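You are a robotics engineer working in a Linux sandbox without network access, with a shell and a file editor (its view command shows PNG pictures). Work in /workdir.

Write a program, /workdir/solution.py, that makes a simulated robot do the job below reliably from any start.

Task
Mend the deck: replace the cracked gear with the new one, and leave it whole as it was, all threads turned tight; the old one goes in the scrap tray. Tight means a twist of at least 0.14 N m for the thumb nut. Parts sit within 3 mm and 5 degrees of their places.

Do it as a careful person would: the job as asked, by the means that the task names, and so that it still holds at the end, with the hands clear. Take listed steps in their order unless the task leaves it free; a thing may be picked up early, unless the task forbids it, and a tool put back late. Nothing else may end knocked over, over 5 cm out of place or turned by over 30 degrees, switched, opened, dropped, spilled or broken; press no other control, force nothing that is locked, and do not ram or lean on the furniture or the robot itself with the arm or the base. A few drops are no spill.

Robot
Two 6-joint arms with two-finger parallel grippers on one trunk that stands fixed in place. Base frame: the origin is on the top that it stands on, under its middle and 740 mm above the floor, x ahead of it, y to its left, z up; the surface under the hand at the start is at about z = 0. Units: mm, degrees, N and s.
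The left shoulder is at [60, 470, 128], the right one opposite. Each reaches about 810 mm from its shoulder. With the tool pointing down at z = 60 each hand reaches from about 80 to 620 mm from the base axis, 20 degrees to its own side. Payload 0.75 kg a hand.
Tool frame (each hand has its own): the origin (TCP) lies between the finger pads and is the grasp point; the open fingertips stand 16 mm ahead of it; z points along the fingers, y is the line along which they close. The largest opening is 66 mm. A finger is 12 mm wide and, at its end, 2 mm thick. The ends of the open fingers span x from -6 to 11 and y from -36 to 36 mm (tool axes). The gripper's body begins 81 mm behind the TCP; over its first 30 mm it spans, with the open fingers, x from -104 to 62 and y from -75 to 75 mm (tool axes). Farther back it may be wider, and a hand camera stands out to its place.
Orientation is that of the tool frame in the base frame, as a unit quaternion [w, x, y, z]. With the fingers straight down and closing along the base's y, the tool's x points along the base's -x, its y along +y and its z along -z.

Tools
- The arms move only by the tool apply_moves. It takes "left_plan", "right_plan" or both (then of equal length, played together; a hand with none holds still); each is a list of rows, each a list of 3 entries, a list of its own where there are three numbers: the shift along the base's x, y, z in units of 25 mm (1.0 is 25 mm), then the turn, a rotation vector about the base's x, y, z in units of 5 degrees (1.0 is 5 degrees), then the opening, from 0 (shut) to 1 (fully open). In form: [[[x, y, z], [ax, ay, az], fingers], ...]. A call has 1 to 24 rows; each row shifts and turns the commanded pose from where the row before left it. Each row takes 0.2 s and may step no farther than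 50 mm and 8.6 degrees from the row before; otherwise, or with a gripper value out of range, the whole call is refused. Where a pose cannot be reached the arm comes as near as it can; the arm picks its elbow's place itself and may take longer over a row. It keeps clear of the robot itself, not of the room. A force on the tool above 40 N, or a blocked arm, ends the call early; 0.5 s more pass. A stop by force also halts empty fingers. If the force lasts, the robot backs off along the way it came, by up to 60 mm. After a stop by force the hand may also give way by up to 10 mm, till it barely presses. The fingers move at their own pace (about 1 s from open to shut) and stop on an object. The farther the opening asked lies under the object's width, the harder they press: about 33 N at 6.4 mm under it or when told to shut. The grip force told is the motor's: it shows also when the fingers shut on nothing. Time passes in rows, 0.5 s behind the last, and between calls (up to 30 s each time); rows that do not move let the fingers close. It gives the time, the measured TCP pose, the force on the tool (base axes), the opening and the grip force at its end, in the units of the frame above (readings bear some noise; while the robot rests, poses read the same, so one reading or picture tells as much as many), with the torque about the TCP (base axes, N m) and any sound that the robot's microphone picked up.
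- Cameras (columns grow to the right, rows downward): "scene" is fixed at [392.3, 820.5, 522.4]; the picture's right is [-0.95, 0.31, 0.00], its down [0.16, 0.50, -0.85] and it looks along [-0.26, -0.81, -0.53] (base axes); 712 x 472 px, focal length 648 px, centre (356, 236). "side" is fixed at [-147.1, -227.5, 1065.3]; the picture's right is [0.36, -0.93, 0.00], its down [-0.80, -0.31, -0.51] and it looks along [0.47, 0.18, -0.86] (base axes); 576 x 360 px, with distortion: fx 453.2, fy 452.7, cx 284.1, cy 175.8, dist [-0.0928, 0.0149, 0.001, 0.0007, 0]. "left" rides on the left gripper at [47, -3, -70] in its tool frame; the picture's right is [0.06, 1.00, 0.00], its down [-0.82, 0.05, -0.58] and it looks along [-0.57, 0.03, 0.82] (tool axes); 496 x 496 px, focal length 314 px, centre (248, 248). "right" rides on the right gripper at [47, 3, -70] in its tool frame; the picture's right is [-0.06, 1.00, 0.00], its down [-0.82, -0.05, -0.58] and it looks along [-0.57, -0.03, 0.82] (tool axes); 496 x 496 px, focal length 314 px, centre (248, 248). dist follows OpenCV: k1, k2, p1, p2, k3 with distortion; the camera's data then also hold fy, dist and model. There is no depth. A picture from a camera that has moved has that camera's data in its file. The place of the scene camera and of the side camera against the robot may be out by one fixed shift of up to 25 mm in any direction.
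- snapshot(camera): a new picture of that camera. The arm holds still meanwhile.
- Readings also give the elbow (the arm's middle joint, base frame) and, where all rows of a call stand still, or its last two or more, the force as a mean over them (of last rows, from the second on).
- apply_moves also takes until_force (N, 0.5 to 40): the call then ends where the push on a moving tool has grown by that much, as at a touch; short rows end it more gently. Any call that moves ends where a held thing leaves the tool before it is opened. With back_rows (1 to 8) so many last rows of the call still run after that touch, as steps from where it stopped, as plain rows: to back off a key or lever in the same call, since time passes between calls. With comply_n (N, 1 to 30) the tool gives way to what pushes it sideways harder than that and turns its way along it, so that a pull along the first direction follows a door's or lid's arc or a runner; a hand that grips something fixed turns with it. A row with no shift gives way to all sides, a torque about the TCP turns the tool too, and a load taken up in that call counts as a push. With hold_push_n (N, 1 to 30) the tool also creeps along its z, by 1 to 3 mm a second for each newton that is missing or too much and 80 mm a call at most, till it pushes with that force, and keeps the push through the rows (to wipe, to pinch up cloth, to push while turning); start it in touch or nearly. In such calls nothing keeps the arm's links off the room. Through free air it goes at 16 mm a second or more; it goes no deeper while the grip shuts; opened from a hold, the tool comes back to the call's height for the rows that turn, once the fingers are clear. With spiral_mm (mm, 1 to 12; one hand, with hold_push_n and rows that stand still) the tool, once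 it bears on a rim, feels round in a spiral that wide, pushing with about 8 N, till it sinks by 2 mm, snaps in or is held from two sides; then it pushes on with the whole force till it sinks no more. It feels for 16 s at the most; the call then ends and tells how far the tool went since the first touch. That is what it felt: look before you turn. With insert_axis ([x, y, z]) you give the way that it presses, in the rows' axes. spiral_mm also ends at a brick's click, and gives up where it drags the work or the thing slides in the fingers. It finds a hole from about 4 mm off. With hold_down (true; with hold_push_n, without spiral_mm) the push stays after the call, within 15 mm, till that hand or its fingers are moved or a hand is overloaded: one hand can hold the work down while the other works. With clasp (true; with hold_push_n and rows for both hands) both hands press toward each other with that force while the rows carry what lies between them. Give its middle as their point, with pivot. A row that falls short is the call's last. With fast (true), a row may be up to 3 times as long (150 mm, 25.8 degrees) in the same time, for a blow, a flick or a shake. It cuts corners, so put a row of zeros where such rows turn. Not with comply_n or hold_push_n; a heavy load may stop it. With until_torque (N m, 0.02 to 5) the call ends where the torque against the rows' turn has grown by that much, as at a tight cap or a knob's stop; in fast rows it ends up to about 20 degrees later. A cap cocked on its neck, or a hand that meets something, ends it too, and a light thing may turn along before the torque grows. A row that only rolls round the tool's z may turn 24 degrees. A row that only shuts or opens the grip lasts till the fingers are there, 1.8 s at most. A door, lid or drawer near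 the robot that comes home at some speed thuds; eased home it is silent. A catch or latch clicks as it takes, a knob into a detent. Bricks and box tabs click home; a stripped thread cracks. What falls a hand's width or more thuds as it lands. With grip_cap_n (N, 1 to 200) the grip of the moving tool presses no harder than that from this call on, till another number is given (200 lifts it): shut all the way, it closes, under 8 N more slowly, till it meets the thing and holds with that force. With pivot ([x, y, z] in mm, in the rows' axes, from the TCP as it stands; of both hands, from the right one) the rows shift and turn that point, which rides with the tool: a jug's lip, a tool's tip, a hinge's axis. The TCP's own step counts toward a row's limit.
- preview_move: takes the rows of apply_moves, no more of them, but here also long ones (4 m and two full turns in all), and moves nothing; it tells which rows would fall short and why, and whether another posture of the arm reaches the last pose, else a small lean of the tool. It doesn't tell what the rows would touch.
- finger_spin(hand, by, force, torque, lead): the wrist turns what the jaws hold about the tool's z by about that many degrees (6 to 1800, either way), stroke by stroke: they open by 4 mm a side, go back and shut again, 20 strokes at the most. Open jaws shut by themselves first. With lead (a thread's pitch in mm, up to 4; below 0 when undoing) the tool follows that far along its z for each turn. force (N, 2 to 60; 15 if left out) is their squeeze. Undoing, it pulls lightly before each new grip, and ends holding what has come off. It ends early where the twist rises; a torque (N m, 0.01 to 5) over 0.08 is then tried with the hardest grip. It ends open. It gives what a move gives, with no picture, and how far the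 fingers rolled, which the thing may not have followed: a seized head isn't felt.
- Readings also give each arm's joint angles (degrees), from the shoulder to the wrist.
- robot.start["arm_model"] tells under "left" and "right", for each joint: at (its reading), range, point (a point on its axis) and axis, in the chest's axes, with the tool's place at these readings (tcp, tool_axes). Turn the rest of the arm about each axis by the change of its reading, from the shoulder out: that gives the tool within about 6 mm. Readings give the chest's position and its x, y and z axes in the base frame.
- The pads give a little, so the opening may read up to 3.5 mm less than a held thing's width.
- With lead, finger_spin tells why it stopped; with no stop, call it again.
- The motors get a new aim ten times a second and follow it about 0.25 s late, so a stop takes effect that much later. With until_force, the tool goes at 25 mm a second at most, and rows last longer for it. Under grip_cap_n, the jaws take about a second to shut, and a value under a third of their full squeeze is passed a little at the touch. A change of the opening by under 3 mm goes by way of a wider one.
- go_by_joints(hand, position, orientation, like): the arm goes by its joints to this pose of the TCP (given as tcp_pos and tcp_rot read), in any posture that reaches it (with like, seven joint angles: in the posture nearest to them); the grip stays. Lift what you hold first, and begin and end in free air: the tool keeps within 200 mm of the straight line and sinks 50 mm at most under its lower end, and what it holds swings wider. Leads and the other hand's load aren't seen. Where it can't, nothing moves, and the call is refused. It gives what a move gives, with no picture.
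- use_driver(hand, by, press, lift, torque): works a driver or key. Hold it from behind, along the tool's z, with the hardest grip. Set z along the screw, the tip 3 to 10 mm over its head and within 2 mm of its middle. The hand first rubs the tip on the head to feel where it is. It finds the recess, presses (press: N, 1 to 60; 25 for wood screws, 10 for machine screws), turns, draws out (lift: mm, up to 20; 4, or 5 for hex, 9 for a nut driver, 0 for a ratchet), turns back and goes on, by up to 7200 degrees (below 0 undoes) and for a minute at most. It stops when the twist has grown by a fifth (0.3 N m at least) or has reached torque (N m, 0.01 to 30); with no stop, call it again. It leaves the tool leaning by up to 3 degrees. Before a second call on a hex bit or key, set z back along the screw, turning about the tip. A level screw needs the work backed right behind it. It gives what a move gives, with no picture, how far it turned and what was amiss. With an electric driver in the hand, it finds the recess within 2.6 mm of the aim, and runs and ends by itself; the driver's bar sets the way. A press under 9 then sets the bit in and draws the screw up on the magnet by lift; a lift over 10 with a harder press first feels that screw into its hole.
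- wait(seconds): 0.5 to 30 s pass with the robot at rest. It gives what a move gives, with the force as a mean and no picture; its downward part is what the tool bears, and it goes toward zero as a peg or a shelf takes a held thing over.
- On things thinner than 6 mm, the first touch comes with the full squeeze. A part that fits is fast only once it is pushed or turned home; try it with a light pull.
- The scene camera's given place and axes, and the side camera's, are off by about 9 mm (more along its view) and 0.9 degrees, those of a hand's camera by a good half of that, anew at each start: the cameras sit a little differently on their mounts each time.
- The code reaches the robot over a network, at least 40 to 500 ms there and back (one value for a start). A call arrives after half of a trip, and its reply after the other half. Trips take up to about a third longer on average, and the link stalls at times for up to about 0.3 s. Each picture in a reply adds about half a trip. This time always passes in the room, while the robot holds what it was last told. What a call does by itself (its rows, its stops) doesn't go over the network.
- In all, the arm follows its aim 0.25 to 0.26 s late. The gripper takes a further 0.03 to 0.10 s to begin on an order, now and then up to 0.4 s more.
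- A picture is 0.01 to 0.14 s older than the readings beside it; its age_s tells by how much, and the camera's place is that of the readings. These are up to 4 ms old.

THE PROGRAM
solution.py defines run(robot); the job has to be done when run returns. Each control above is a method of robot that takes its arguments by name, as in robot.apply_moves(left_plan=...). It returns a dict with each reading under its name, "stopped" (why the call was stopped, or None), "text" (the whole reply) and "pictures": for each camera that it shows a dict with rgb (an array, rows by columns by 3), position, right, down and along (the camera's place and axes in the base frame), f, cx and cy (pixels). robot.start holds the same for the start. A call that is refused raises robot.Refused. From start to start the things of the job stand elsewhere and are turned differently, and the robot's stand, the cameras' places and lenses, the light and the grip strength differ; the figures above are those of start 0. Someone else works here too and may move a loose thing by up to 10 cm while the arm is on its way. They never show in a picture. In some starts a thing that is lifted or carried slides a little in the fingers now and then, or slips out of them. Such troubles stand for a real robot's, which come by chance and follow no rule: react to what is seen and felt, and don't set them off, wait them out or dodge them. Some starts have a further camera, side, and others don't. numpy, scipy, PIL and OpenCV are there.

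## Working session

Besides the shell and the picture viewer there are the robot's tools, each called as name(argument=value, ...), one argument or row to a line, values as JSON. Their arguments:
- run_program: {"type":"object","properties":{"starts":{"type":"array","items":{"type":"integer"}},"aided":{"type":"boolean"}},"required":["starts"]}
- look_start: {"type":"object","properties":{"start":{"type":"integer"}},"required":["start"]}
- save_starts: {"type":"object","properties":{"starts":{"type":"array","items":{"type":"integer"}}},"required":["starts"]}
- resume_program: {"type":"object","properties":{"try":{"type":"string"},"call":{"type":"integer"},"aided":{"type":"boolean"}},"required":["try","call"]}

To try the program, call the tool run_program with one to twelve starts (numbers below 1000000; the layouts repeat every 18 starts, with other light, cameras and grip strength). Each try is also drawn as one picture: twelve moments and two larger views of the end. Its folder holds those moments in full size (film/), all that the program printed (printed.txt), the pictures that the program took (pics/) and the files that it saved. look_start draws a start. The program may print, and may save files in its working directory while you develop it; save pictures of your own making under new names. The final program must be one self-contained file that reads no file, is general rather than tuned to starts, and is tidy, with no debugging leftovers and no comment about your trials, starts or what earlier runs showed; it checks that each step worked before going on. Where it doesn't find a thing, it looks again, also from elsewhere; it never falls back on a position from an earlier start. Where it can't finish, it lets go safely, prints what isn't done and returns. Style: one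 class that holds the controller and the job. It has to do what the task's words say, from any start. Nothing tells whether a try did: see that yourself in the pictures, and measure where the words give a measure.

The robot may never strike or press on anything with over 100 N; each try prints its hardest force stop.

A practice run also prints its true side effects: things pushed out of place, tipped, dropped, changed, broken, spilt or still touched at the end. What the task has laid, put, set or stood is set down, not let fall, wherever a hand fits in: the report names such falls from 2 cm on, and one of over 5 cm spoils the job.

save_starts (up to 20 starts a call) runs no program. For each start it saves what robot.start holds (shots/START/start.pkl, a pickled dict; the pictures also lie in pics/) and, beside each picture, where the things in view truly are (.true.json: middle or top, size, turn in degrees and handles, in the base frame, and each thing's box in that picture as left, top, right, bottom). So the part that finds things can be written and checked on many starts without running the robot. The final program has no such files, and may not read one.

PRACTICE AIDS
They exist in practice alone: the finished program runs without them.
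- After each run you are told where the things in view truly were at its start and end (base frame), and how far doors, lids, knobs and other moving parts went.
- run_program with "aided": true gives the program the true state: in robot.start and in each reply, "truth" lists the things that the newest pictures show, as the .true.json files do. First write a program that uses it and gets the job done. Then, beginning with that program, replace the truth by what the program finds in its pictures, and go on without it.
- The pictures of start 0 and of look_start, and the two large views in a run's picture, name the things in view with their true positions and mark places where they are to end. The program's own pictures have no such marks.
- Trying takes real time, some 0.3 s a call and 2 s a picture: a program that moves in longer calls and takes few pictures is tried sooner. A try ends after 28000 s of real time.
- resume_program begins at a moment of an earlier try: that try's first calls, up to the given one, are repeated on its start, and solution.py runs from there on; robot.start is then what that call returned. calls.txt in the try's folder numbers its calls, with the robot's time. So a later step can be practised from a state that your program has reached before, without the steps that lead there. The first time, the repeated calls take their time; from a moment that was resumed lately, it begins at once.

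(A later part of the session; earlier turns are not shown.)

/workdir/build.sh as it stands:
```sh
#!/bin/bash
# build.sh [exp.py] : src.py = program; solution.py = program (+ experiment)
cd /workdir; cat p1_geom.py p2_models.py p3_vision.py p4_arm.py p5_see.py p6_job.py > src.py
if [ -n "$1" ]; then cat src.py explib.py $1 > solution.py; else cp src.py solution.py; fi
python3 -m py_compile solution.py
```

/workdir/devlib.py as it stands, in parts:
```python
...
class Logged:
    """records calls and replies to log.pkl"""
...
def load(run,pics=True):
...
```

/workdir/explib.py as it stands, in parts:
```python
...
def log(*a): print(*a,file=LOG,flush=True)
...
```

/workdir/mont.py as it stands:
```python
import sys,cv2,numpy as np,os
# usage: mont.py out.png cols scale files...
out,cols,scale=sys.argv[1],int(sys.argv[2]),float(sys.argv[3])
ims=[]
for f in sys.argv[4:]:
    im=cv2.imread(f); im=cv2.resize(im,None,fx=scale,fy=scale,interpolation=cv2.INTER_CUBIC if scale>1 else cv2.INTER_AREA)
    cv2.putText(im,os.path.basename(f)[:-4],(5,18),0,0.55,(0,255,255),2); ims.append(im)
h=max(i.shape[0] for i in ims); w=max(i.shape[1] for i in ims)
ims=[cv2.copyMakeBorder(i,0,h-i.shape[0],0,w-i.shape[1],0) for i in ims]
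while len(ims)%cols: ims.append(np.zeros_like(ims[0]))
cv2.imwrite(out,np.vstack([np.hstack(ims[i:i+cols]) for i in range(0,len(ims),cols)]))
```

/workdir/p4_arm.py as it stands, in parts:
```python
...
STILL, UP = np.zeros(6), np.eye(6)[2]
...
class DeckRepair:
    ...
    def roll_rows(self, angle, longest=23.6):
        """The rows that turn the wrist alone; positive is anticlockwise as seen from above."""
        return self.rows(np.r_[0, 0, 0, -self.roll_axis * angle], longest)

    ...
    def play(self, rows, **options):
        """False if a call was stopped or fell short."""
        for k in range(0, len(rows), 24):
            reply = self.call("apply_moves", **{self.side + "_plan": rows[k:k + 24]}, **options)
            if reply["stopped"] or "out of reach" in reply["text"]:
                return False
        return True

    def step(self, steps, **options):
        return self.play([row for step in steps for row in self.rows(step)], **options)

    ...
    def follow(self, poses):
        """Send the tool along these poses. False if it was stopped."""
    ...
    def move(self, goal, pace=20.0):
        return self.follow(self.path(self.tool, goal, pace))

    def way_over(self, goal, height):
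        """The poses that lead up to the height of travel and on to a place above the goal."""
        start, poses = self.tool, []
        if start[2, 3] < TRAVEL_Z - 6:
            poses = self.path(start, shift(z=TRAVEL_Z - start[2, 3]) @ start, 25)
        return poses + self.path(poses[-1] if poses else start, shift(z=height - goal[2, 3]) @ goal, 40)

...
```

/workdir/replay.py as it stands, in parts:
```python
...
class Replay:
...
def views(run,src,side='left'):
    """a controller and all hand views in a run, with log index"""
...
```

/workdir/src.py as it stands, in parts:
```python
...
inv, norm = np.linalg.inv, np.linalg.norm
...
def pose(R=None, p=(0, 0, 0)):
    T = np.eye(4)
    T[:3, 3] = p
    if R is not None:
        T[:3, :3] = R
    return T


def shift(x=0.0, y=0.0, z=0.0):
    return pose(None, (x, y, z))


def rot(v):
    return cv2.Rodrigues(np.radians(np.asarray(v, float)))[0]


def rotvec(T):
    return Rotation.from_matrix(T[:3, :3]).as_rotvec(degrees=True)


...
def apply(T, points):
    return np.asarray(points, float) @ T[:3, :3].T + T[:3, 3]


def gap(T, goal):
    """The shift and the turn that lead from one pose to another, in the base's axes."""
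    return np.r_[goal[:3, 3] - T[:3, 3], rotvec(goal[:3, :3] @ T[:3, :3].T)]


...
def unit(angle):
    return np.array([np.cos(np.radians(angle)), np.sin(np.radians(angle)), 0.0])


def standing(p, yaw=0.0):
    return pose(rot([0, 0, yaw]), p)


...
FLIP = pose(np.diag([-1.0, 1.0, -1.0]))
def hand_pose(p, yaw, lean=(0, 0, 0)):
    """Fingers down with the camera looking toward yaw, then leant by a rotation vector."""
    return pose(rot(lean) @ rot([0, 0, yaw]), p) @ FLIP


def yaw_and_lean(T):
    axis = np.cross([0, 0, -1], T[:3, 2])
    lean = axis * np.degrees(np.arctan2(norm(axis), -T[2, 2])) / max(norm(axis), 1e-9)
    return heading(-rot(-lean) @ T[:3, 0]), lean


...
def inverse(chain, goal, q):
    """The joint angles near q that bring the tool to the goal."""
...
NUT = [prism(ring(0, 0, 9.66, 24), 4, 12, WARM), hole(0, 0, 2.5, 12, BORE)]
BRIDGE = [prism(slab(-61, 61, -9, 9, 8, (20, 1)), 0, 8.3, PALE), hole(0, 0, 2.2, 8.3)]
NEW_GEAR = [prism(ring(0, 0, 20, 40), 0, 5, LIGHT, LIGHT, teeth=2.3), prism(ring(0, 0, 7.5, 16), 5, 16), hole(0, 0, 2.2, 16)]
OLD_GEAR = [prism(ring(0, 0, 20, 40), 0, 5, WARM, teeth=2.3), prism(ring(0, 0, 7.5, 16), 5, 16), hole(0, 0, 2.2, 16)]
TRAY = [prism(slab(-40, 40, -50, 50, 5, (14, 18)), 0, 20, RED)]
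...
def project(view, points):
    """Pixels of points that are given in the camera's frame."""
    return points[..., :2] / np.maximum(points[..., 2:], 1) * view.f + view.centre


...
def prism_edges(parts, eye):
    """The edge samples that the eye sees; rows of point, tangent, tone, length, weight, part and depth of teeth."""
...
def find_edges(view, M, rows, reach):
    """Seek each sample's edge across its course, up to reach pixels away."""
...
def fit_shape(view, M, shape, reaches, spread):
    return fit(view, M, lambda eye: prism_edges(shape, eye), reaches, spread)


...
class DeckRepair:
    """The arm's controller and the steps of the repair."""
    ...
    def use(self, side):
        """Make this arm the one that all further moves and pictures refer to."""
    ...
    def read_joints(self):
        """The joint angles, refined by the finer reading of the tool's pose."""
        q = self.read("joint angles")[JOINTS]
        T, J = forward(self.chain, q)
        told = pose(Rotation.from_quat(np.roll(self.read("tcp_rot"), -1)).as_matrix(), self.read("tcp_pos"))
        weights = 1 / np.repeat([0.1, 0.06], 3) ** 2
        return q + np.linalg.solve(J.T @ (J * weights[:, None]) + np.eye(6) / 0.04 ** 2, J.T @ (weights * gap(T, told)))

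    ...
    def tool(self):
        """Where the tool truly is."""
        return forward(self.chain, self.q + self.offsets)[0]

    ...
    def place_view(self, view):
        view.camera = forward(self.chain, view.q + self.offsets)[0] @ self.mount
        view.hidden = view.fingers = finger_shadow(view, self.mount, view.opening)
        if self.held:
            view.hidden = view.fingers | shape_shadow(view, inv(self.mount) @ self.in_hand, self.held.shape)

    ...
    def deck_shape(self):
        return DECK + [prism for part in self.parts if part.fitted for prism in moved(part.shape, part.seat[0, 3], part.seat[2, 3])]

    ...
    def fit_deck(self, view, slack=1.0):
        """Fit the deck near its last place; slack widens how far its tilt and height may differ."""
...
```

run_program(
  starts=[0,6,12,17],
  aided=true,
)

```text
start 0: the program ran to its end; ended at 42 s after 26 calls; force stops 0; side effects: none; picture: runs/016_start0/film.png
truly, at the start (base frame, mm): tape deck middle [109.0, 300.0, 34.0], turned -86.0 degrees; reel hub middle [124.0, 322.0, 41.0], turned -86.0 degrees; reel hub middle [126.0, 280.0, 41.0], turned -86.0 degrees; gear middle [361.0, 340.0, 8.0], turned 158.0 degrees; gear bridge middle [95.0, 299.0, 55.0], turned -86.0 degrees; thumb nut middle [91.0, 351.0, 65.0], turned -86.0 degrees; thumb nut middle [99.0, 247.0, 65.0], turned -86.0 degrees; cracked gear middle [95.0, 299.0, 41.0], turned -86.0 degrees; scrap tray top [144.0, 92.0, 4.0], turned 124.0 degrees; leaflet middle [509.0, 228.0, 133.0], turned -90.0 degrees; leaflet middle [515.0, -255.0, 133.0], turned -90.0 degrees; keypad case middle [246.0, -360.0, 13.0], turned -90.0 degrees; switch board middle [246.0, -235.0, 6.0], turned -87.0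 degrees
truly, at the end (base frame, mm): tape deck middle [109.0, 300.0, 34.0], turned -86.0 degrees; reel hub middle [124.0, 322.0, 41.0], turned -86.0 degrees; reel hub middle [126.0, 280.0, 41.0], turned -86.0 degrees; gear middle [361.0, 340.0, 8.0], turned 158.0 degrees; gear bridge middle [95.0, 299.0, 55.0], turned -86.0 degrees; thumb nut middle [91.0, 351.0, 65.0], turned -86.0 degrees; thumb nut middle [99.0, 247.0, 65.0], turned -86.0 degrees; cracked gear middle [95.0, 299.0, 41.0], turned -86.0 degrees; scrap tray top [144.0, 92.0, 4.0], turned 124.0 degrees; scrap tray middle [144.0, 92.0, 10.0], turned 124.0 degrees; leaflet middle [515.0, -255.0, 133.0], turned -90.0 degrees; keypad case middle [246.0, -360.0, 13.0], turned -90.0 degrees; switch board middle [246.0, -235.0, 6.0], turned -87.0 degrees; leaflet middle [509.0, 228.0, 133.0], turned -90.0 degrees
FAILED the deck was lost from sight

start 6: the program ran to its end; ended at 275 s after 126 calls; force stops 0; side effects: none; picture: runs/016_start6/film.png
truly, at the start (base frame, mm): tape deck middle [406.0, 32.0, 34.0], turned -113.0 degrees; reel hub middle [429.0, 45.0, 41.0], turned -113.0 degrees; reel hub middle [413.0, 6.0, 41.0], turned -113.0 degrees; gear middle [364.0, 222.0, 8.0], turned 120.0 degrees; gear bridge middle [393.0, 37.0, 55.0], turned -113.0 degrees; thumb nut middle [413.0, 85.0, 65.0], turned -113.0 degrees; thumb nut middle [373.0, -11.0, 65.0], turned -113.0 degrees; cracked gear middle [393.0, 37.0, 41.0], turned -113.0 degrees; scrap tray top [198.0, 27.0, 4.0], turned -74.0 degrees; scrap tray middle [198.0, 27.0, 10.0], turned -74.0 degrees; top frame middle [346.0, -265.0, 13.0], turned -92.0 degrees; leaflet middle [631.0, 85.0, 133.0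], turned -91.0 degrees; switch board middle [346.0, -385.0, 6.0], turned -87.0 degrees
truly, at the end (base frame, mm): tape deck middle [415.0, 18.0, 34.0], turned -107.0 degrees; reel hub middle [436.0, 34.0, 41.0], turned -107.0 degrees; reel hub middle [424.0, -6.0, 41.0], turned -107.0 degrees; gear middle [364.0, 222.0, 8.0], turned 120.0 degrees; gear bridge middle [402.0, 22.0, 55.0], turned -107.0 degrees; thumb nut middle [313.0, 77.0, 6.0], turned 22.0 degrees; thumb nut middle [386.0, -27.0, 68.0], turned -3.0 degrees; cracked gear middle [401.0, 23.0, 41.0], turned -107.0 degrees; scrap tray top [198.0, 27.0, 4.0], turned -74.0 degrees; scrap tray middle [198.0, 27.0, 10.0], turned -74.0 degrees; top frame middle [346.0, -265.0, 13.0], turned -92.0 degrees; leaflet middle [631.0, 85.0, 133.0], turned -91.0 degrees; keypad case middle [346.0, -510.0, 13.0], turned -90.0 degrees; switch board middle [346.0, -385.0, 6.0], turned -87.0 degrees; leaflet middle [615.0, -405.0, 133.0], turned -90.0 degrees
FAILED the deck was lost from sight

start 12: the program ran to its end; ended at 132 s after 59 calls; force stops 0; side effects: none; picture: runs/016_start12/film.png
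truly, at the start (base frame, mm): tape deck middle [304.0, 123.0, 34.0], turned -90.0 degrees; reel hub middle [320.0, 145.0, 41.0], turned -90.0 degrees; reel hub middle [320.0, 102.0, 41.0], turned -90.0 degrees; gear middle [477.0, 151.0, 8.0], turned 171.0 degrees; gear bridge middle [290.0, 123.0, 55.0], turned -90.0 degrees; thumb nut middle [289.0, 175.0, 65.0], turned -90.0 degrees; thumb nut middle [290.0, 71.0, 65.0], turned -90.0 degrees; cracked gear middle [290.0, 123.0, 41.0], turned -90.0 degrees; scrap tray top [436.0, -102.0, 4.0], turned -96.0 degrees; scrap tray middle [436.0, -102.0, 10.0], turned -96.0 degrees; top frame middle [346.0, -265.0, 13.0], turned -92.0 degrees; leaflet middle [623.0, 78.0, 133.0], turned -89.0 degrees; switch board middle [346.0, -385.0, 6.0], turned -87.0 degrees
truly, at the end (base frame, mm): tape deck middle [304.0, 123.0, 34.0], turned -90.0 degrees; reel hub middle [320.0, 145.0, 41.0], turned -90.0 degrees; reel hub middle [320.0, 102.0, 41.0], turned -90.0 degrees; gear middle [477.0, 151.0, 8.0], turned 171.0 degrees; gear bridge middle [290.0, 123.0, 55.0], turned -90.0 degrees; thumb nut middle [290.0, 176.0, 70.0], turned 83.0 degrees; thumb nut middle [290.0, 71.0, 65.0], turned -90.0 degrees; cracked gear middle [290.0, 123.0, 41.0], turned -90.0 degrees; scrap tray top [436.0, -102.0, 4.0], turned -96.0 degrees; keypad case middle [346.0, -510.0, 13.0], turned -90.0 degrees; switch board middle [346.0, -385.0, 6.0], turned -87.0 degrees; scrap tray middle [436.0, -102.0, 10.0], turned -96.0 degrees; leaflet middle [623.0, 78.0, 133.0], turned -89.0 degrees; top frame middle [346.0, -265.0, 13.0], turned -92.0 degrees; leaflet middle [615.0, -405.0, 133.0], turned -90.0 degrees
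FAILED a nut isn't on its stud

start 17: the program ran to its end; ended at 108 s after 45 calls; force stops 0; side effects: none; picture: runs/016_start17/film.png
truly, at the start (base frame, mm): tape deck middle [287.0, 230.0, 34.0], turned -113.0 degrees; reel hub middle [310.0, 243.0, 41.0], turned -113.0 degrees; reel hub middle [294.0, 204.0, 41.0], turned -113.0 degrees; gear middle [203.0, 435.0, 8.0], turned -23.0 degrees; gear bridge middle [274.0, 236.0, 55.0], turned -113.0 degrees; thumb nut middle [295.0, 283.0, 65.0], turned -113.0 degrees; thumb nut middle [254.0, 188.0, 65.0], turned -113.0 degrees; cracked gear middle [274.0, 236.0, 41.0], turned -113.0 degrees; scrap tray top [279.0, 23.0, 4.0], turned -83.0 degrees; keypad case middle [246.0, -360.0, 13.0], turned -90.0 degrees; leaflet middle [515.0, -255.0, 133.0], turned -90.0 degrees; leaflet middle [498.0, 324.0, 133.0], turned -88.0 degrees; switch board middle [246.0, -235.0, 6.0], turned -87.0 degrees; top frame middle [246.0, -115.0, 13.0], turned -92.0 degrees
truly, at the end (base frame, mm): tape deck middle [287.0, 230.0, 34.0], turned -113.0 degrees; reel hub middle [310.0, 243.0, 41.0], turned -113.0 degrees; reel hub middle [294.0, 204.0, 41.0], turned -113.0 degrees; gear middle [203.0, 435.0, 8.0], turned -23.0 degrees; gear bridge middle [274.0, 236.0, 55.0], turned -113.0 degrees; thumb nut middle [295.0, 283.0, 70.0], turned 63.0 degrees; thumb nut middle [254.0, 188.0, 65.0], turned -113.0 degrees; cracked gear middle [274.0, 236.0, 41.0], turned -113.0 degrees; scrap tray top [279.0, 23.0, 4.0], turned -83.0 degrees; leaflet middle [498.0, 324.0, 133.0], turned -88.0 degrees; keypad case middle [246.0, -360.0, 13.0], turned -90.0 degrees; leaflet middle [515.0, -255.0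, 133.0], turned -90.0 degrees; scrap tray middle [279.0, 23.0, 10.0], turned -83.0 degrees; switch board middle [246.0, -235.0, 6.0], turned -87.0 degrees; top frame middle [246.0, -115.0, 13.0], turned -92.0 degrees
FAILED a nut isn't on its stud
```

```bash
cd /workdir; tail -12 runs/016_start0/trace.txt | cut -c1-220; echo; tail -32 runs/016_start12/trace.txt | cut -c1-200; echo; tail -42 runs/016_start6/trace.txt | cut -c1-200
```

```text
  22 t36 seek_part view scrap tray -> None 
  22 t36 seek_part view scrap tray -> None 
  22 t36 seek_part view scrap tray -> q1.00 n39 
  22 t36 seek_part view scrap tray -> q1.00 n55 
  22 t36 seek_part view scrap tray -> None 
  22 t36 seek_part view scrap tray -> None 
== checkpoint setup call 22 t 36
  23 t40 follow [3] -> True to [ 99.84 298.79 112.   -85.85] miss [ 0.41 -0.59 -4.27  0.49  0.18 -0.17] F[0.4, -1.3, 1.0] Tz0.04 w29.2
  24 t40 fit_deck view -> q0.70 n132 [ 0.15 -0.    0.13  0.1  -0.11  0.02]
  25 t42 follow [2] -> True to [ 99.98 298.77  78.13 -85.83] miss [ 0.49 -0.91  0.01  0.43  0.13 -0.08] F[-0.5, -0.5, 0.8] Tz-0.02 w29.2
  26 t42 fit_deck view -> q0.58 n83 [ 0.37  0.56  0.39  0.03 -0.11  0.12]
== checkpoint fail call 26 t 42

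  35 t66 fit_deck view -> q0.80 n69 [ 0.03 -0.11  0.04  0.02 -0.05  0.13]
  35 t66 locate view thumb nut [291.7  174.94  59.11   0.05  -0.02 -90.2 ] [6] -> [291.93 175.02  59.49   0.05  -0.02 -90.2 ] 
  36 t68 settle [ 291.7   174.94   79.   -169.36] 0.80 -> True n1 miss [ 0.33  0.14 -0.39 -0.05 -0.15  0.65]
  37 t74 stroke thumb nut 235.00 -> True [291.07 174.94  79.22]F[-0.7, -0.1, 1.0] Tz0.01 w27.7
  38 t79 stroke thumb nut 235.00 -> True [291.49 174.72  79.34]F[-0.8, 0.8, -0.1] Tz-0.01 w27.7
  39 t85 stroke thumb nut 235.00 -> True [291.66 175.16  79.54]F[0.2, 0.8, -0.2] Tz-0.03 w27.7
  40 t85 fit_deck view -> q0.62 n56 [-0.11  0.1  -0.06 -0.02 -0.03 -0.01]
  40 t85 locate view thumb nut [291.64 175.06  59.36   0.01  -0.04 -90.2 ] [6] -> [291.76 175.    60.81   0.01  -0.03 -90.2 ] 
  40 t85 settle [ 291.64  175.06   79.   -169.35] 0.80 -> True n0 miss [-0.69  0.4  -0.51  0.15  0.1   0.26]
  41 t91 stroke thumb nut 235.00 -> True [290.64 175.92  78.98]F[-1.0, 1.3, 0.5] Tz-0.03 w27.7
  42 t91 fit_deck view -> q0.80 n70 [-0.06 -0.29  0.19  0.05 -0.13  0.01]
  42 t91 locate view thumb nut [291.6  174.75  61.11   0.14  -0.06 -90.19] [6] -> [291.82 174.85  61.58   0.13  -0.06 -90.19] 
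  49 t103 settle [ 291.6   174.75   79.   -169.39] 0.80 -> True n7 miss [-0.39 -0.06 -0.25 -0.12 -0.1  -0.14]
  50 t108 stroke thumb nut 235.00 -> True [290.53 175.25  78.14]F[-0.1, 1.0, 1.0] Tz0.02 w27.7
  51 t108 fit_deck view -> q0.79 n70 [ 0.07  0.17  0.03  0.05 -0.12  0.03]
  51 t108 locate view thumb nut [291.77 174.97  61.42   0.14  -0.06 -90.16] [6] -> [291.93 175.02  61.78   0.13  -0.05 -90.16] 
  51 t108 settle [ 291.77  174.97   79.   -169.35] 0.80 -> True n0 miss [ 0.44  0.16  0.83 -0.05  0.09  0.15]
  52 t114 stroke thumb nut 235.00 -> True [291.3  175.11  78.39]F[0.5, 0.7, 0.7] Tz-0.02 w27.7
  53 t114 fit_deck view -> q0.79 n71 [-0.36 -0.32  0.07  0.04 -0.17  0.02]
  53 t114 locate view thumb nut [291.52 174.7   61.8    0.16  -0.1  -90.14] [6] -> [291.75 174.8   62.37   0.16  -0.1  -90.14] 
  53 t114 settle [ 291.52  174.7    79.   -169.4 ] 0.80 -> True n0 miss [-0.3   0.11  0.7  -0.01  0.19 -0.24]
  54 t120 stroke thumb nut 235.00 -> True [291.37 176.08  78.06]F[-1.0, 1.1, 1.0] Tz-0.01 w27.7
  55 t120 fit_deck view -> q0.80 n71 [-0.14  0.24  0.05  0.05 -0.17 -0.13]
  55 t120 locate view thumb nut [291.67 174.98  62.36   0.18  -0.09 -90.26] [6] -> [291.9  175.07  62.91   0.17  -0.09 -90.26] 
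  55 t120 settle [ 291.66  174.98   79.   -169.36] 0.80 -> True n0 miss [-0.19 -0.72  0.97 -0.15  0.1  -0.41]
  56 t126 stroke thumb nut 235.00 -> True [291.18 176.56  77.33]F[-0.5, 0.7, 0.0] Tz-0.02 w27.7
  57 t126 fit_deck view -> q0.78 n68 [-0.41 -0.02 -0.12 -0.06 -0.07 -0.12]
  57 t126 locate view thumb nut [291.55 175.02  62.63   0.01  -0.1  -90.38] [6] -> [291.91 175.28  63.2   -0.    -0.09 -90.38] 
  58 t132 follow [22] -> True to [291.54 175.02  82.2   -0.38] miss [ 1.81 -1.43  0.13 -1.56 -0.57  0.35] F[-1.8, 0.9, 0.0] Tz0.03 w27.7
  59 t132 fit_deck view -> q0.79 n118 [0.51 0.11 0.02 0.   0.03 0.32]
  59 t132 locate view thumb nut [291.84 175.07  63.4   -0.02   0.03 -90.06] [6] -> None 
== checkpoint fail call 59 t 132

  78 t177 follow [3] -> True to [411.34  82.57  90.15 -22.93] miss [-0.23  0.05  1.07  0.12  0.05  0.22] F[1.4, -1.4, -1.4] Tz-0.02 w18.8
  79 t177 locate view thumb nut [ 411.9    82.21   70.17    0.07   -0.16 -113.13] [6] -> None 
  79 t177 see_held view -> False [  0.25   0.   -19.01  -0.01   0.11 -90.05]
  79 t177 fit_deck view -> q0.93 n98 [ 0.1  -0.14  0.01 -0.02  0.05  0.01]
== checkpoint off0 call 79 t 177
  79 t177 free_place thumb nut -> [312.    72.     0.     0.     0.   -57.66] 
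  79 t177 hand_over thumb nut [312.    72.     0.     0.     0.   -57.66] -> [312.    72.    19.   -57.66] 
  80 t180 follow [6] -> True to [312.    72.   112.   -57.66] miss [-0.99 -1.44 -3.22 -0.01 -0.24 -0.17] F[1.8, -3.7, 0.2] Tz-0.02 w18.8
  82 t182 follow [5] -> True to [312.    72.    31.03 -57.66] miss [-0.81 -0.48 -5.86  0.88  0.35 -0.01] F[0.4, -0.9, 0.6] Tz0.02 w18.8
  83 t184 follow [5] -> True to [312.    72.    18.53 -57.66] miss [ 0.99 -2.67 -0.77 -0.16 -0.23  0.19] F[-1.5, 1.4, 8.1] Tz0.02 w18.8
  84 t186 set_fingers 28.80 -> None [310.86  74.7   19.32]F[-0.4, 0.7, -0.3] Tz-0.04 w29.0 g0.0
== checkpoint nut0 call 84 t 186
  85 t191 follow [19] -> True to [ 370.84  -13.61  112.   -174.77] miss [ 3.61 -0.63  6.78 -0.26  1.04 -0.1 ] F[-1.4, 4.7, -0.8] Tz0.0 w28.1
  86 t191 fit_deck view -> q0.80 n157 [-0.23 -0.23  0.07  0.09  0.   -0.06]
  86 t191 locate view thumb nut [ 370.55  -13.81   58.99    0.06    0.09 -113.05] [6] -> [ 369.93  -14.07   56.35    0.06    0.09 -113.05] 
  87 t193 follow [3] -> True to [ 370.55  -13.81   83.   -174.8 ] miss [-0.05 -0.01 -0.14 -0.03  0.18 -0.  ] F[-3.0, 4.9, -1.3] Tz0.0 w28.1
  88 t193 fit_deck view -> q0.74 n116 [-0.14 -0.17  0.1  -0.01 -0.06  0.02]
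  88 t193 locate view thumb nut [ 370.43  -13.9    56.44    0.05   -0.04 -113.02] [6] -> [ 370.03  -14.05   57.94    0.05   -0.04 -113.02] 
  96 t208 settle [ 370.43  -13.9    79.   -174.82] 0.80 -> False n8 miss [ 0.21 -0.43  3.   -0.15 -0.19  0.  ]
  97 t208 fit_deck view -> q0.75 n108 [ 0.09 -0.05  0.05  0.03 -0.1   0.01]
  97 t208 locate view thumb nut [ 370.59  -13.96   57.84    0.12   -0.03 -113.02] [6] -> [ 370.45  -14.18   58.43    0.12   -0.04 -113.02] 
  98 t210 settle [ 370.58  -13.96   79.   -174.81] 0.80 -> True n1 miss [ 0.36 -0.32 -0.66 -0.05 -0.11 -0.01]
  99 t216 stroke thumb nut 235.00 -> True [370.21 -13.46  82.83]F[-2.1, 2.0, -0.7] Tz-0.01 w27.7
 100 t216 fit_deck view -> q0.79 n118 [-0.73  0.55  0.21  0.03 -0.08 -0.39]
 100 t216 locate view thumb nut [ 369.63  -13.24   58.61    0.1    -0.03 -113.41] [6] -> [ 369.25  -13.51   58.66    0.1    -0.03 -113.41] 
 106 t227 settle [ 369.63  -13.24   79.   -174.85] 0.80 -> True n6 miss [-0.33 -0.09 -0.18 -0.02 -0.06 -0.08]
 107 t233 stroke thumb nut 235.00 -> True [367.96 -13.93  79.8 ]F[-3.4, 3.9, -0.4] Tz-0.03 w27.7
 108 t233 fit_deck view -> q0.69 n101 [-0.19  0.05 -0.06  0.04 -0.07  0.01]
 108 t233 locate view thumb nut [ 369.53  -13.17   58.38    0.09   -0.   -113.39] [6] -> [ 369.19  -13.36   59.04    0.09   -0.01 -113.39] 
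 110 t237 settle [ 369.53  -13.17   79.   -174.86] 0.80 -> True n2 miss [ 0.32  0.23  0.84 -0.2  -0.18  0.38]
 111 t243 stroke thumb nut 235.00 -> True [370.01 -11.6   76.67]F[1.8, -2.0, 1.0] Tz0.0 w28.1
 112 t243 fit_deck view -> q0.69 n97 [ 0.13 -0.01 -0.19  0.04 -0.07 -0.03]
 112 t243 locate view thumb nut [ 369.7   -13.12   58.91    0.09   -0.01 -113.43] [6] -> [ 369.51  -13.33   59.74    0.09   -0.01 -113.43] 
 118 t255 settle [ 369.7   -13.12   79.   -174.84] 0.80 -> True n6 miss [ 0.18 -0.13 -0.41 -0.11  0.07 -0.02]
 119 t261 stroke thumb nut 235.00 -> True [369.24 -13.12  83.07]F[-3.0, 4.2, -1.4] Tz0.01 w27.7
 120 t261 fit_deck view -> q0.76 n113 [-0.3   0.1  -0.06  0.05 -0.11 -0.12]
 120 t261 locate view thumb nut [ 369.37  -12.94   59.85    0.14   -0.02 -113.54] [6] -> [ 369.1   -13.12   60.05    0.14   -0.02 -113.54] 
 123 t267 settle [ 369.37  -12.94   79.   -174.86] 0.80 -> True n3 miss [-0.06 -0.45 -0.08 -0.08 -0.08  0.02]
 124 t272 stroke thumb nut 235.00 -> True [388.21  -0.1   78.33]F[5.7, 1.6, 5.1] Tz0.07 w27.4
 125 t274 follow [3] -> True to [ 369.49  -12.89  112.   -174.84] miss [19.88 10.84  5.71 -0.34 -0.95  2.97] F[1.9, -5.5, 0.3] Tz-0.02 w27.7
 126 t274 fit_deck view -> q0.06 n10 [-1.66 -6.48  0.01 -0.   -0.   -1.06]
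== checkpoint fail call 126 t 274
```

```bash
cd /workdir && cat > an21.py <<'E'
import src,sys; from src import *; from replay import *
run,a,b=sys.argv[1],int(sys.argv[2]),int(sys.argv[3])
R=Replay.__new__(Replay); R.log=load(run,False); R.start=R.log[0][2]
j=DeckRepair(R); j.use('left'); C=hand_pose(j.tool[:3,3]+[0,0,4.5],round(yaw_and_lean(j.tool)[0]))
for i,(n,kw,r) in enumerate(R.log):
    if n=='apply_moves' and 'left_plan' in kw:
        for x,y,c in kw['left_plan']: C=pose(rot(np.array(y)*5)@C[:3,:3],C[:3,3]+np.array(x)*25)
        j.reading=r; j.q=j.read_joints()
        if a<=i<=b: print(i,len(kw['left_plan']),'cmd-meas',gap(j.tool,C),'q',j.q,'dq',inverse(j.chain,C,j.q)-j.q,r['left_wrist_force'])
E
python3 an21.py 016_start6 84 126; python3 mont.py /tmp/m.png 3 1 runs/016_start0/pics/02[46]_left.png runs/016_start12/pics/05[79]_left.png runs/016_start6/pics/{079,120}_left.png
```

```text
84 1 cmd-meas [ 0.58 -3.32 -1.33  0.19 -0.25  0.19] q [57.53 30.17 87.26 -0.82 62.89 -1.42] dq [ 0.29  0.67 -0.9  -0.34  0.26  0.63] [-0.4, 0.7, -0.3]
85 20 cmd-meas [ 3.09 -2.26  9.11 -1.23 -0.82  0.19] q [  57.9    48.09   37.9    -2.11   91.2  -117.79] dq [-0.12 -0.36 -1.02 -0.05 -0.1   0.07] [-1.4, 4.7, -0.8]
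87 4 cmd-meas [ 3.94 -1.84  9.08 -1.09 -0.53  0.2 ] q [  57.36   52.77   33.19   -1.23   93.89 -118.41] dq [-0.28  0.15 -2.02  0.14  0.66 -0.08] [-3.0, 4.9, -1.3]
89 5 cmd-meas [ 3.48 -1.48 11.25 -1.47 -0.91  0.23] q [  57.2    54.1    31.68   -1.02   94.78 -118.59] dq [-0.22 -1.04 -0.15  0.04 -0.54  0.02] [1.6, -2.4, 0.9]
90 5 cmd-meas [ 2.63 -1.61 15.54 -1.59 -0.93  0.33] q [  57.23   53.27   33.89   -1.09   93.   -118.61] dq [-0.16 -1.28 -0.5   0.08 -0.06  0.17] [2.6, -5.1, 5.5]
91 5 cmd-meas [ 2.05 -1.98 15.44 -1.73 -1.    0.32] q [  57.22   53.23   33.43   -1.09   93.52 -118.58] dq [-0.1  -1.51 -0.04  0.09 -0.44  0.24] [2.2, -3.6, 1.2]
92 5 cmd-meas [ 2.13 -3.24 19.12 -2.16 -1.28  0.34] q [  57.22   53.19   34.02   -1.08   93.34 -118.58] dq [-0.04 -1.74 -0.3   0.1  -0.46  0.31] [2.3, -5.7, 1.3]
93 5 cmd-meas [ 1.82 -3.37 21.9  -2.16 -1.33  0.37] q [  57.23   52.93   34.54   -1.01   92.72 -118.57] dq [ 0.02 -1.7  -0.9   0.04  0.08  0.39] [3.7, -5.5, 2.1]
94 5 cmd-meas [ 0.97 -2.87 16.41 -1.89 -1.2   0.41] q [  57.23   52.9    33.02   -1.01   93.81 -118.61] dq [ 0.07 -1.73  0.2   0.   -0.7   0.5 ] [3.3, -3.5, 0.6]
95 5 cmd-meas [ 0.58 -3.03 17.72 -1.91 -1.25  0.43] q [  57.23   52.9    33.7    -1.01   93.3  -118.58] dq [ 0.13 -1.84  0.16 -0.03 -0.6   0.56] [2.6, -3.6, 0.5]
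96 5 cmd-meas [ 1.11 -3.43 20.79 -2.08 -1.44  0.42] q [  57.28   52.84   34.42   -0.98   92.89 -118.49] dq [ 0.12 -1.87 -0.38 -0.1  -0.27  0.55] [3.7, -5.5, -0.6]
98 5 cmd-meas [ 2.02 -3.24 19.49 -2.   -1.44  0.39] q [  57.3    52.79   33.82   -1.     93.42 -118.45] dq [ 0.05 -1.58 -0.68 -0.14 -0.19  0.43] [2.0, -2.7, 0.2]
99 23 cmd-meas [ 2.04 -3.43 16.32 -1.72 -1.15 -0.26] q [  57.33   52.15   34.43   -1.1    93.06 -117.78] dq [ 0.02 -0.94 -1.29 -0.03  0.17 -0.24] [-2.1, 2.0, -0.7]
101 5 cmd-meas [ 2.53 -3.3  15.79 -1.61 -1.04  0.15] q [  57.32   52.12   35.02   -1.1    92.7  -118.72] dq [-0.03 -0.68 -1.71 -0.01  0.47  0.11] [2.3, -3.7, 0.2]
102 5 cmd-meas [ 1.4  -2.13  7.81 -1.06 -0.67  0.3 ] q [  57.32   52.14   33.61   -1.09   93.49 -118.69] dq [-0.   -0.57 -0.38 -0.   -0.3   0.3 ] [0.4, -1.1, 1.3]
103 5 cmd-meas [ 1.36 -2.22  9.32 -1.05 -0.63  0.48] q [  57.34   52.11   34.91   -1.11   92.61 -118.71] dq [-0.01 -0.5  -0.82  0.03  0.1   0.48] [-0.8, 0.3, 0.0]
104 5 cmd-meas [ 0.92 -2.3   6.53 -1.05 -0.69  0.28] q [  57.29   52.43   33.96   -1.04   93.45 -118.42] dq [ 0.05 -0.72  0.14 -0.01 -0.67  0.34] [0.2, -1.0, 0.8]
105 5 cmd-meas [ 1.35 -3.06 11.36 -1.32 -0.93  0.21] q [  57.3    52.41   35.32   -0.99   92.52 -118.37] dq [ 0.08 -0.8  -0.63 -0.07 -0.18  0.28] [2.0, -2.6, 0.7]
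106 5 cmd-meas [ 0.95 -2.86  9.81 -1.25 -0.9   0.16] q [  57.3    52.41   34.63   -1.02   92.93 -118.41] dq [ 0.1  -0.86 -0.21 -0.08 -0.46  0.27] [0.2, -1.7, 1.2]
107 23 cmd-meas [ 2.95 -2.07  9.19 -1.02 -0.89 -0.3 ] q [  57.48   51.93   35.44   -0.91   92.42 -117.76] dq [-0.07 -0.38 -1.02 -0.19  0.05 -0.38] [-3.4, 3.9, -0.4]
109 5 cmd-meas [ 3.37 -0.6   8.   -1.01 -0.58  0.37] q [  57.51   52.53   34.24   -1.22   93.03 -118.81] dq [-0.27 -0.57 -0.43  0.06 -0.16  0.1 ] [1.0, -0.8, 0.3]
110 5 cmd-meas [ 3.64 -0.66  9.06 -1.21 -0.8   0.65] q [  57.38   52.65   34.37   -1.02   93.17 -118.81] dq [-0.26 -0.93  0.06 -0.02 -0.57  0.4 ] [1.2, -1.0, 0.9]
111 23 cmd-meas [ 2.85 -2.49 10.57 -1.08 -0.85 -0.13] q [  57.18   52.     35.9    -0.91   92.21 -118.2 ] dq [-0.06 -0.28 -1.48 -0.12  0.39 -0.21] [1.8, -2.0, 1.0]
113 5 cmd-meas [ 1.51 -1.51  6.13 -0.96 -0.74  0.09] q [  57.19   53.02   32.63   -1.09   94.32 -118.7 ] dq [-0.01 -0.83  0.43 -0.1  -0.8   0.09] [0.3, -0.5, 1.2]
114 5 cmd-meas [ 1.56 -2.35 11.6  -1.52 -1.03  0.28] q [  57.29   52.96   34.49   -1.12   93.11 -118.7 ] dq [ 0.01 -1.38  0.44 -0.05 -0.89  0.31] [2.0, -4.6, 6.4]
115 5 cmd-meas [ 2.04 -2.95 14.12 -1.57 -0.91  0.19] q [  57.37   52.11   36.08   -1.22   91.97 -118.39] dq [-0.04 -0.93 -0.91  0.08  0.03  0.15] [0.3, 0.6, 2.1]
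116 5 cmd-meas [ 1.03 -1.64  8.82 -1.2  -0.58  0.12] q [  57.36   52.29   34.22   -1.2    93.02 -118.36] dq [-0.05 -0.99  0.21  0.16 -0.55  0.08] [1.1, -2.1, 0.8]
117 5 cmd-meas [ 1.25 -2.49 14.7  -1.5  -0.69  0.11] q [  57.34   52.26   35.8    -1.19   92.01 -118.4 ] dq [-0.05 -1.   -0.89  0.23  0.25  0.07] [2.7, -3.7, 3.0]
118 5 cmd-meas [ 1.48 -2.43 12.51 -1.53 -0.63  0.1 ] q [  57.38   52.25   34.89   -1.18   92.83 -118.39] dq [-0.1  -0.96 -0.55  0.3  -0.12  0.02] [1.7, -2.6, 0.5]
119 23 cmd-meas [ 1.77 -2.3   8.87 -1.09 -0.8  -0.47] q [  57.28   51.88   34.91   -0.8    92.92 -117.89] dq [ 0.   -0.59 -0.56 -0.08 -0.21 -0.47] [-3.0, 4.2, -1.4]
121 5 cmd-meas [ 2.07 -1.89  8.06 -1.07 -0.75  0.19] q [  57.31   52.12   34.94   -1.02   92.84 -118.9 ] dq [-0.05 -0.63 -0.33 -0.06 -0.34  0.14] [1.1, -1.5, 0.6]
122 5 cmd-meas [ 2.07 -2.22 10.28 -1.15 -0.83  0.46] q [  57.32   52.11   35.61   -1.04   92.31 -118.82] dq [-0.03 -0.63 -0.75 -0.08 -0.02  0.43] [2.2, -2.1, 1.5]
123 5 cmd-meas [ 2.04 -2.53  9.42 -1.19 -0.88  0.34] q [  57.32   52.12   35.21   -1.04   92.7  -118.51] dq [ 0.   -0.63 -0.59 -0.1  -0.25  0.34] [0.5, -1.5, 1.2]
124 23 cmd-meas [-16.66 -15.02  10.13  -1.39  -0.25  -2.62] q [  55.3    51.92   35.73   -1.71   92.23 -117.6 ] dq [ 2.01 -0.43 -1.11  0.57  0.23 -0.58] [5.7, 1.6, 5.1]
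125 4 cmd-meas [ 1.14 -3.32 24.   -2.3  -1.55  0.21] q [  59.37   50.57   32.97   -0.4    95.18 -119.31] dq [ 0.13 -1.49 -1.71 -0.18  0.43  0.32] [1.9, -5.5, 0.3][ WARN:0@0.013] global loadsave.cpp:275 findDecoder imread_('runs/016_start12/pics/05[79]_left.png'): can't open/read file: check file path/integrity
Traceback (most recent call last):
  File "/workdir/mont.py", line 6, in <module>
    im=cv2.imread(f); im=cv2.resize(im,None,fx=scale,fy=scale,interpolation=cv2.INTER_CUBIC if scale>1 else cv2.INTER_AREA)
                         ~~~~~~~~~~^^^^^^^^^^^^^^^^^^^^^^^^^^^^^^^^^^^^^^^^^^^^^^^^^^^^^^^^^^^^^^^^^^^^^^^^^^^^^^^^^^^^^^^^
cv2.error: OpenCV(4.12.0) /io/opencv/modules/imgproc/src/resize.cpp:4208: error: (-215:Assertion failed) !ssize.empty() in function 'resize'
```

View /tmp/m.png

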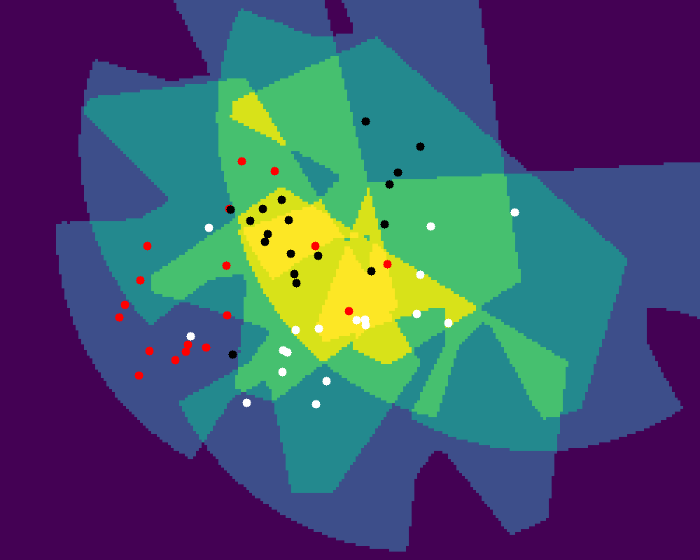

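```bash
cd /workdir && cat > exp9.py <<'E'
def run(robot):
    robot=Logged(robot); j=DeckRepair(robot); j.use('right'); j.move(hand_pose([270,-440,300],0),40); j.use('left')
    rng=np.random.default_rng(0); out={}
    def W(step,a): return j.rows(step+np.r_[0,0,0,-j.roll_axis*a])
    for r in (250,420,565):
        j.follow(j.way_over(hand_pose(j.shoulder+r*unit(-68),-68),95)); j.move(hand_pose(j.shoulder*[1,1,0]+r*unit(-68)+[0,0,95],-68))
        for m in 'ABD':
            cmd=np.zeros(6); rows=[]
            for k in range(14):
                new=np.r_[rng.uniform(-1.5,1.5,3),0,0,0]; d=new-cmd; cmd=new
                if m=='A': j.step([d+8*UP,STILL,-4*UP,-4*UP,STILL])
                if m=='B': j.play(W(d+8*UP,2)+W(STILL,-4)+W(STILL,4)+W(-4*UP,-4)+W(-4*UP,4)+W(STILL,-4)+W(STILL,2)+j.rows(STILL))
                if m=='D': j.play(W(d+14*UP,2)+W(STILL,-4)+W(-6*UP,4)+W(-4*UP,-4)+W(-2*UP,4)+W(-1*UP,-4)+W(-1*UP,4)+W(STILL,-2)+j.rows(STILL))
                T=j.tool; e=np.r_[T[:3,3],rotvec(T@FLIP@standing([0,0,0],68))]-cmd; jump=np.zeros(6)
                if k>=11:
                    j.play(j.roll_rows(90)+j.roll_rows(-90)+j.rows(STILL)); jump=gap(T,j.tool)
                rows.append(np.r_[e,jump])
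            rows=np.array(rows); Rm=rot([0,0,68]); rows=np.hstack([rows[:,i:i+3]@Rm.T for i in (0,3,6,9)])
            print(r,m,'sd',rows[1:,:6].std(0),'jumps',rows[11:,6:9].ravel())
        j.move(shift(z=20)@j.tool)
E
./build.sh exp9.py; ls runs/016_start0/pics | tail -4;  ls runs/016_start12/pics | tail -4; ls runs/016_start6/pics | tail -4
```

```text
029_left.json
029_left.png
032_left.json
032_left.png
075_left.json
075_left.png
078_left.json
078_left.png
149_left.json
149_left.png
155_left.json
155_left.png
```

run_program(
  starts=[13],
)

```text
start 13: the program ran to its end; ended at 338 s after 163 calls; force stops 0; side effects: none; picture: runs/017_start13/film.png
truly, at the start (base frame, mm): tape deck middle [146.0, 268.0, 34.0], turned -92.0 degrees; reel hub middle [162.0, 289.0, 41.0], turned -92.0 degrees; reel hub middle [161.0, 246.0, 41.0], turned -92.0 degrees; gear middle [292.0, 300.0, 8.0], turned 101.0 degrees; gear bridge middle [132.0, 268.0, 55.0], turned -92.0 degrees; thumb nut middle [133.0, 320.0, 65.0], turned -92.0 degrees; thumb nut middle [130.0, 216.0, 65.0], turned -92.0 degrees; cracked gear middle [132.0, 268.0, 41.0], turned -92.0 degrees; scrap tray top [130.0, 45.0, 4.0], turned -79.0 degrees; top frame middle [196.0, -115.0, 13.0], turned -92.0 degrees; scrap tray middle [130.0, 45.0, 10.0], turned -79.0 degrees; leaflet middle [463.0, 253.0, 133.0], turned -91.0 degrees; switch board middle [196.0, -235.0, 6.0], turned -87.0 degrees; leaflet middle [465.0, -255.0, 133.0], turned -90.0 degrees; keypad case middle [196.0, -360.0, 13.0], turned -90.0 degrees
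truly, at the end (base frame, mm): tape deck middle [146.0, 268.0, 34.0], turned -92.0 degrees; reel hub middle [162.0, 289.0, 41.0], turned -92.0 degrees; reel hub middle [161.0, 246.0, 41.0], turned -92.0 degrees; gear middle [292.0, 300.0, 8.0], turned 101.0 degrees; gear bridge middle [132.0, 268.0, 55.0], turned -92.0 degrees; thumb nut middle [133.0, 320.0, 65.0], turned -92.0 degrees; thumb nut middle [130.0, 216.0, 65.0], turned -92.0 degrees; cracked gear middle [132.0, 268.0, 41.0], turned -92.0 degrees; scrap tray top [130.0, 45.0, 4.0], turned -79.0 degrees; top frame middle [196.0, -115.0, 13.0], turned -92.0 degrees; scrap tray middle [130.0, 45.0, 10.0], turned -79.0 degrees; switch board middle [196.0, -235.0, 6.0], turned -87.0 degrees; leaflet middle [465.0, -255.0, 133.0], turned -90.0 degrees; keypad case middle [196.0, -360.0, 13.0], turned -90.0 degrees; leaflet middle [463.0, 253.0, 133.0], turned -91.0 degrees
250 A sd [0.44 0.61 0.68 0.01 0.13 0.12] jumps [-0.77 -1.14 -2.34 -1.12 -0.72 -0.45 -0.59 -0.51 -1.42]
250 B sd [0.38 0.41 0.56 0.06 0.12 0.22] jumps [-0.14 -0.39 -0.17 -0.57  0.28 -1.51  0.08 -0.22 -0.14]
250 D sd [0.23 0.45 0.35 0.06 0.07 0.19] jumps [-0.49 -0.9  -0.45 -0.38 -0.59 -1.07 -0.57 -0.43 -0.61]
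420 A sd [0.58 0.76 1.4  0.07 0.2  0.15] jumps [-0.67 -0.71 -1.66  0.32 -0.1  -0.55 -0.57  0.   -0.25]
420 B sd [0.44 0.66 1.09 0.05 0.21 0.13] jumps [ 0.08 -0.84 -0.12 -0.97  0.69 -1.69  0.88  0.11 -0.37]
420 D sd [0.46 0.54 1.08 0.08 0.2  0.14] jumps [ 0.31 -0.57 -0.08 -0.39  0.32 -0.16 -2.33 -0.04 -2.45]
565 A sd [0.33 0.79 4.17 0.05 0.4  0.07] jumps [-1.02 -0.69 -4.2  -1.53  0.22 -2.02 -0.63 -0.25 -8.87]
565 B sd [0.6  0.64 4.85 0.06 0.42 0.19] jumps [-0.27  0.21 -3.85  0.1   0.   -1.16  0.09 -0.01  1.28]
565 D sd [0.39 0.83 1.22 0.06 0.19 0.11] jumps [-0.92 -0.36 -1.62 -0.53 -0.54 -1.23  0.57  0.16  3.24]
```

```bash
cd /workdir && cat > dbg.py <<'E'
import src,pickle,glob,re; from src import *; from replay import *
def state(run,name):
    R,j,V=views(run,src); vars(j).update(pickle.load(open(glob.glob(f'/workdir/runs/{run}*/state_{name}.pkl')[0],'rb')))
    for p in j.parts: p.shape={'thumb nut':NUT,'bridge':BRIDGE,'cracked gear':OLD_GEAR,'new gear':NEW_GEAR,'scrap tray':TRAY}[p.name]
    return R,j,{v.i:v for v in V}
def overlay(v,M,shape,im=None,k=2):
    if im is None: im=cv2.resize((255*(v.image.clip(0,255)/255)**.8).astype(np.uint8)[...,::-1],None,fx=k,fy=k,interpolation=cv2.INTER_CUBIC)
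    rows,found,across,w=find_edges(v,M,prism_edges(shape,inv(M)[:3,3]),2); px=project(v,apply(M,rows[:,:3])); miss=((px-found)*across).sum(1)
    for p,m,ww in zip(px,miss,w/rows[:,10]): cv2.circle(im,tuple(((p+.5)*k-.5).round().astype(int)),2,(0,255,0) if abs(m)<1 and ww>.5 else (0,255,255) if abs(m)<1 and ww>0 else (0,0,255),-1)
    return im
def grid(ims,cols,scale=1,out='/tmp/m.png'):
    while len(ims)%cols: ims.append(ims[0]*0)
    im=np.vstack([np.hstack(ims[i:i+cols]) for i in range(0,len(ims),cols)]); cv2.imwrite(out,cv2.resize(im,None,fx=scale,fy=scale,interpolation=cv2.INTER_AREA))
E
cat > an22.py <<'E'
from dbg import *
ims=[]
for run,st,i,n,z in (('016_start0','fail',26,None,0),('016_start12','fail',59,0,63.8),('016_start6','fail',86,1,59),('016_start6','fail',120,1,61)):
    R,j,V=state(run,st); v=V[i]; j.place_view(v)
    f=j.fit_deck(v); im=overlay(v,f.M,j.deck_shape())
    if n is not None:
        g=fit_shape(v,f.M@shift(j.nuts[n].seat[0,3],0,z),NUT,(4,3,2,2),(.1,.1,.1,1,1,4)); print(g.quality,g.count,(inv(f.M)@g.M)[:3,3])
    ims.append(im[:800])
grid(ims,2)
E
python3 an22.py; rm -f /tmp/x
```

```text
0.6570405191421509 16.42601297855377 [-52.61  -0.58  64.36]
0.7185484486977259 17.963711217443148 [52.48 -0.51 56.34]
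0.9230769230769231 24.0 [52.23 -0.15 60.25]
```

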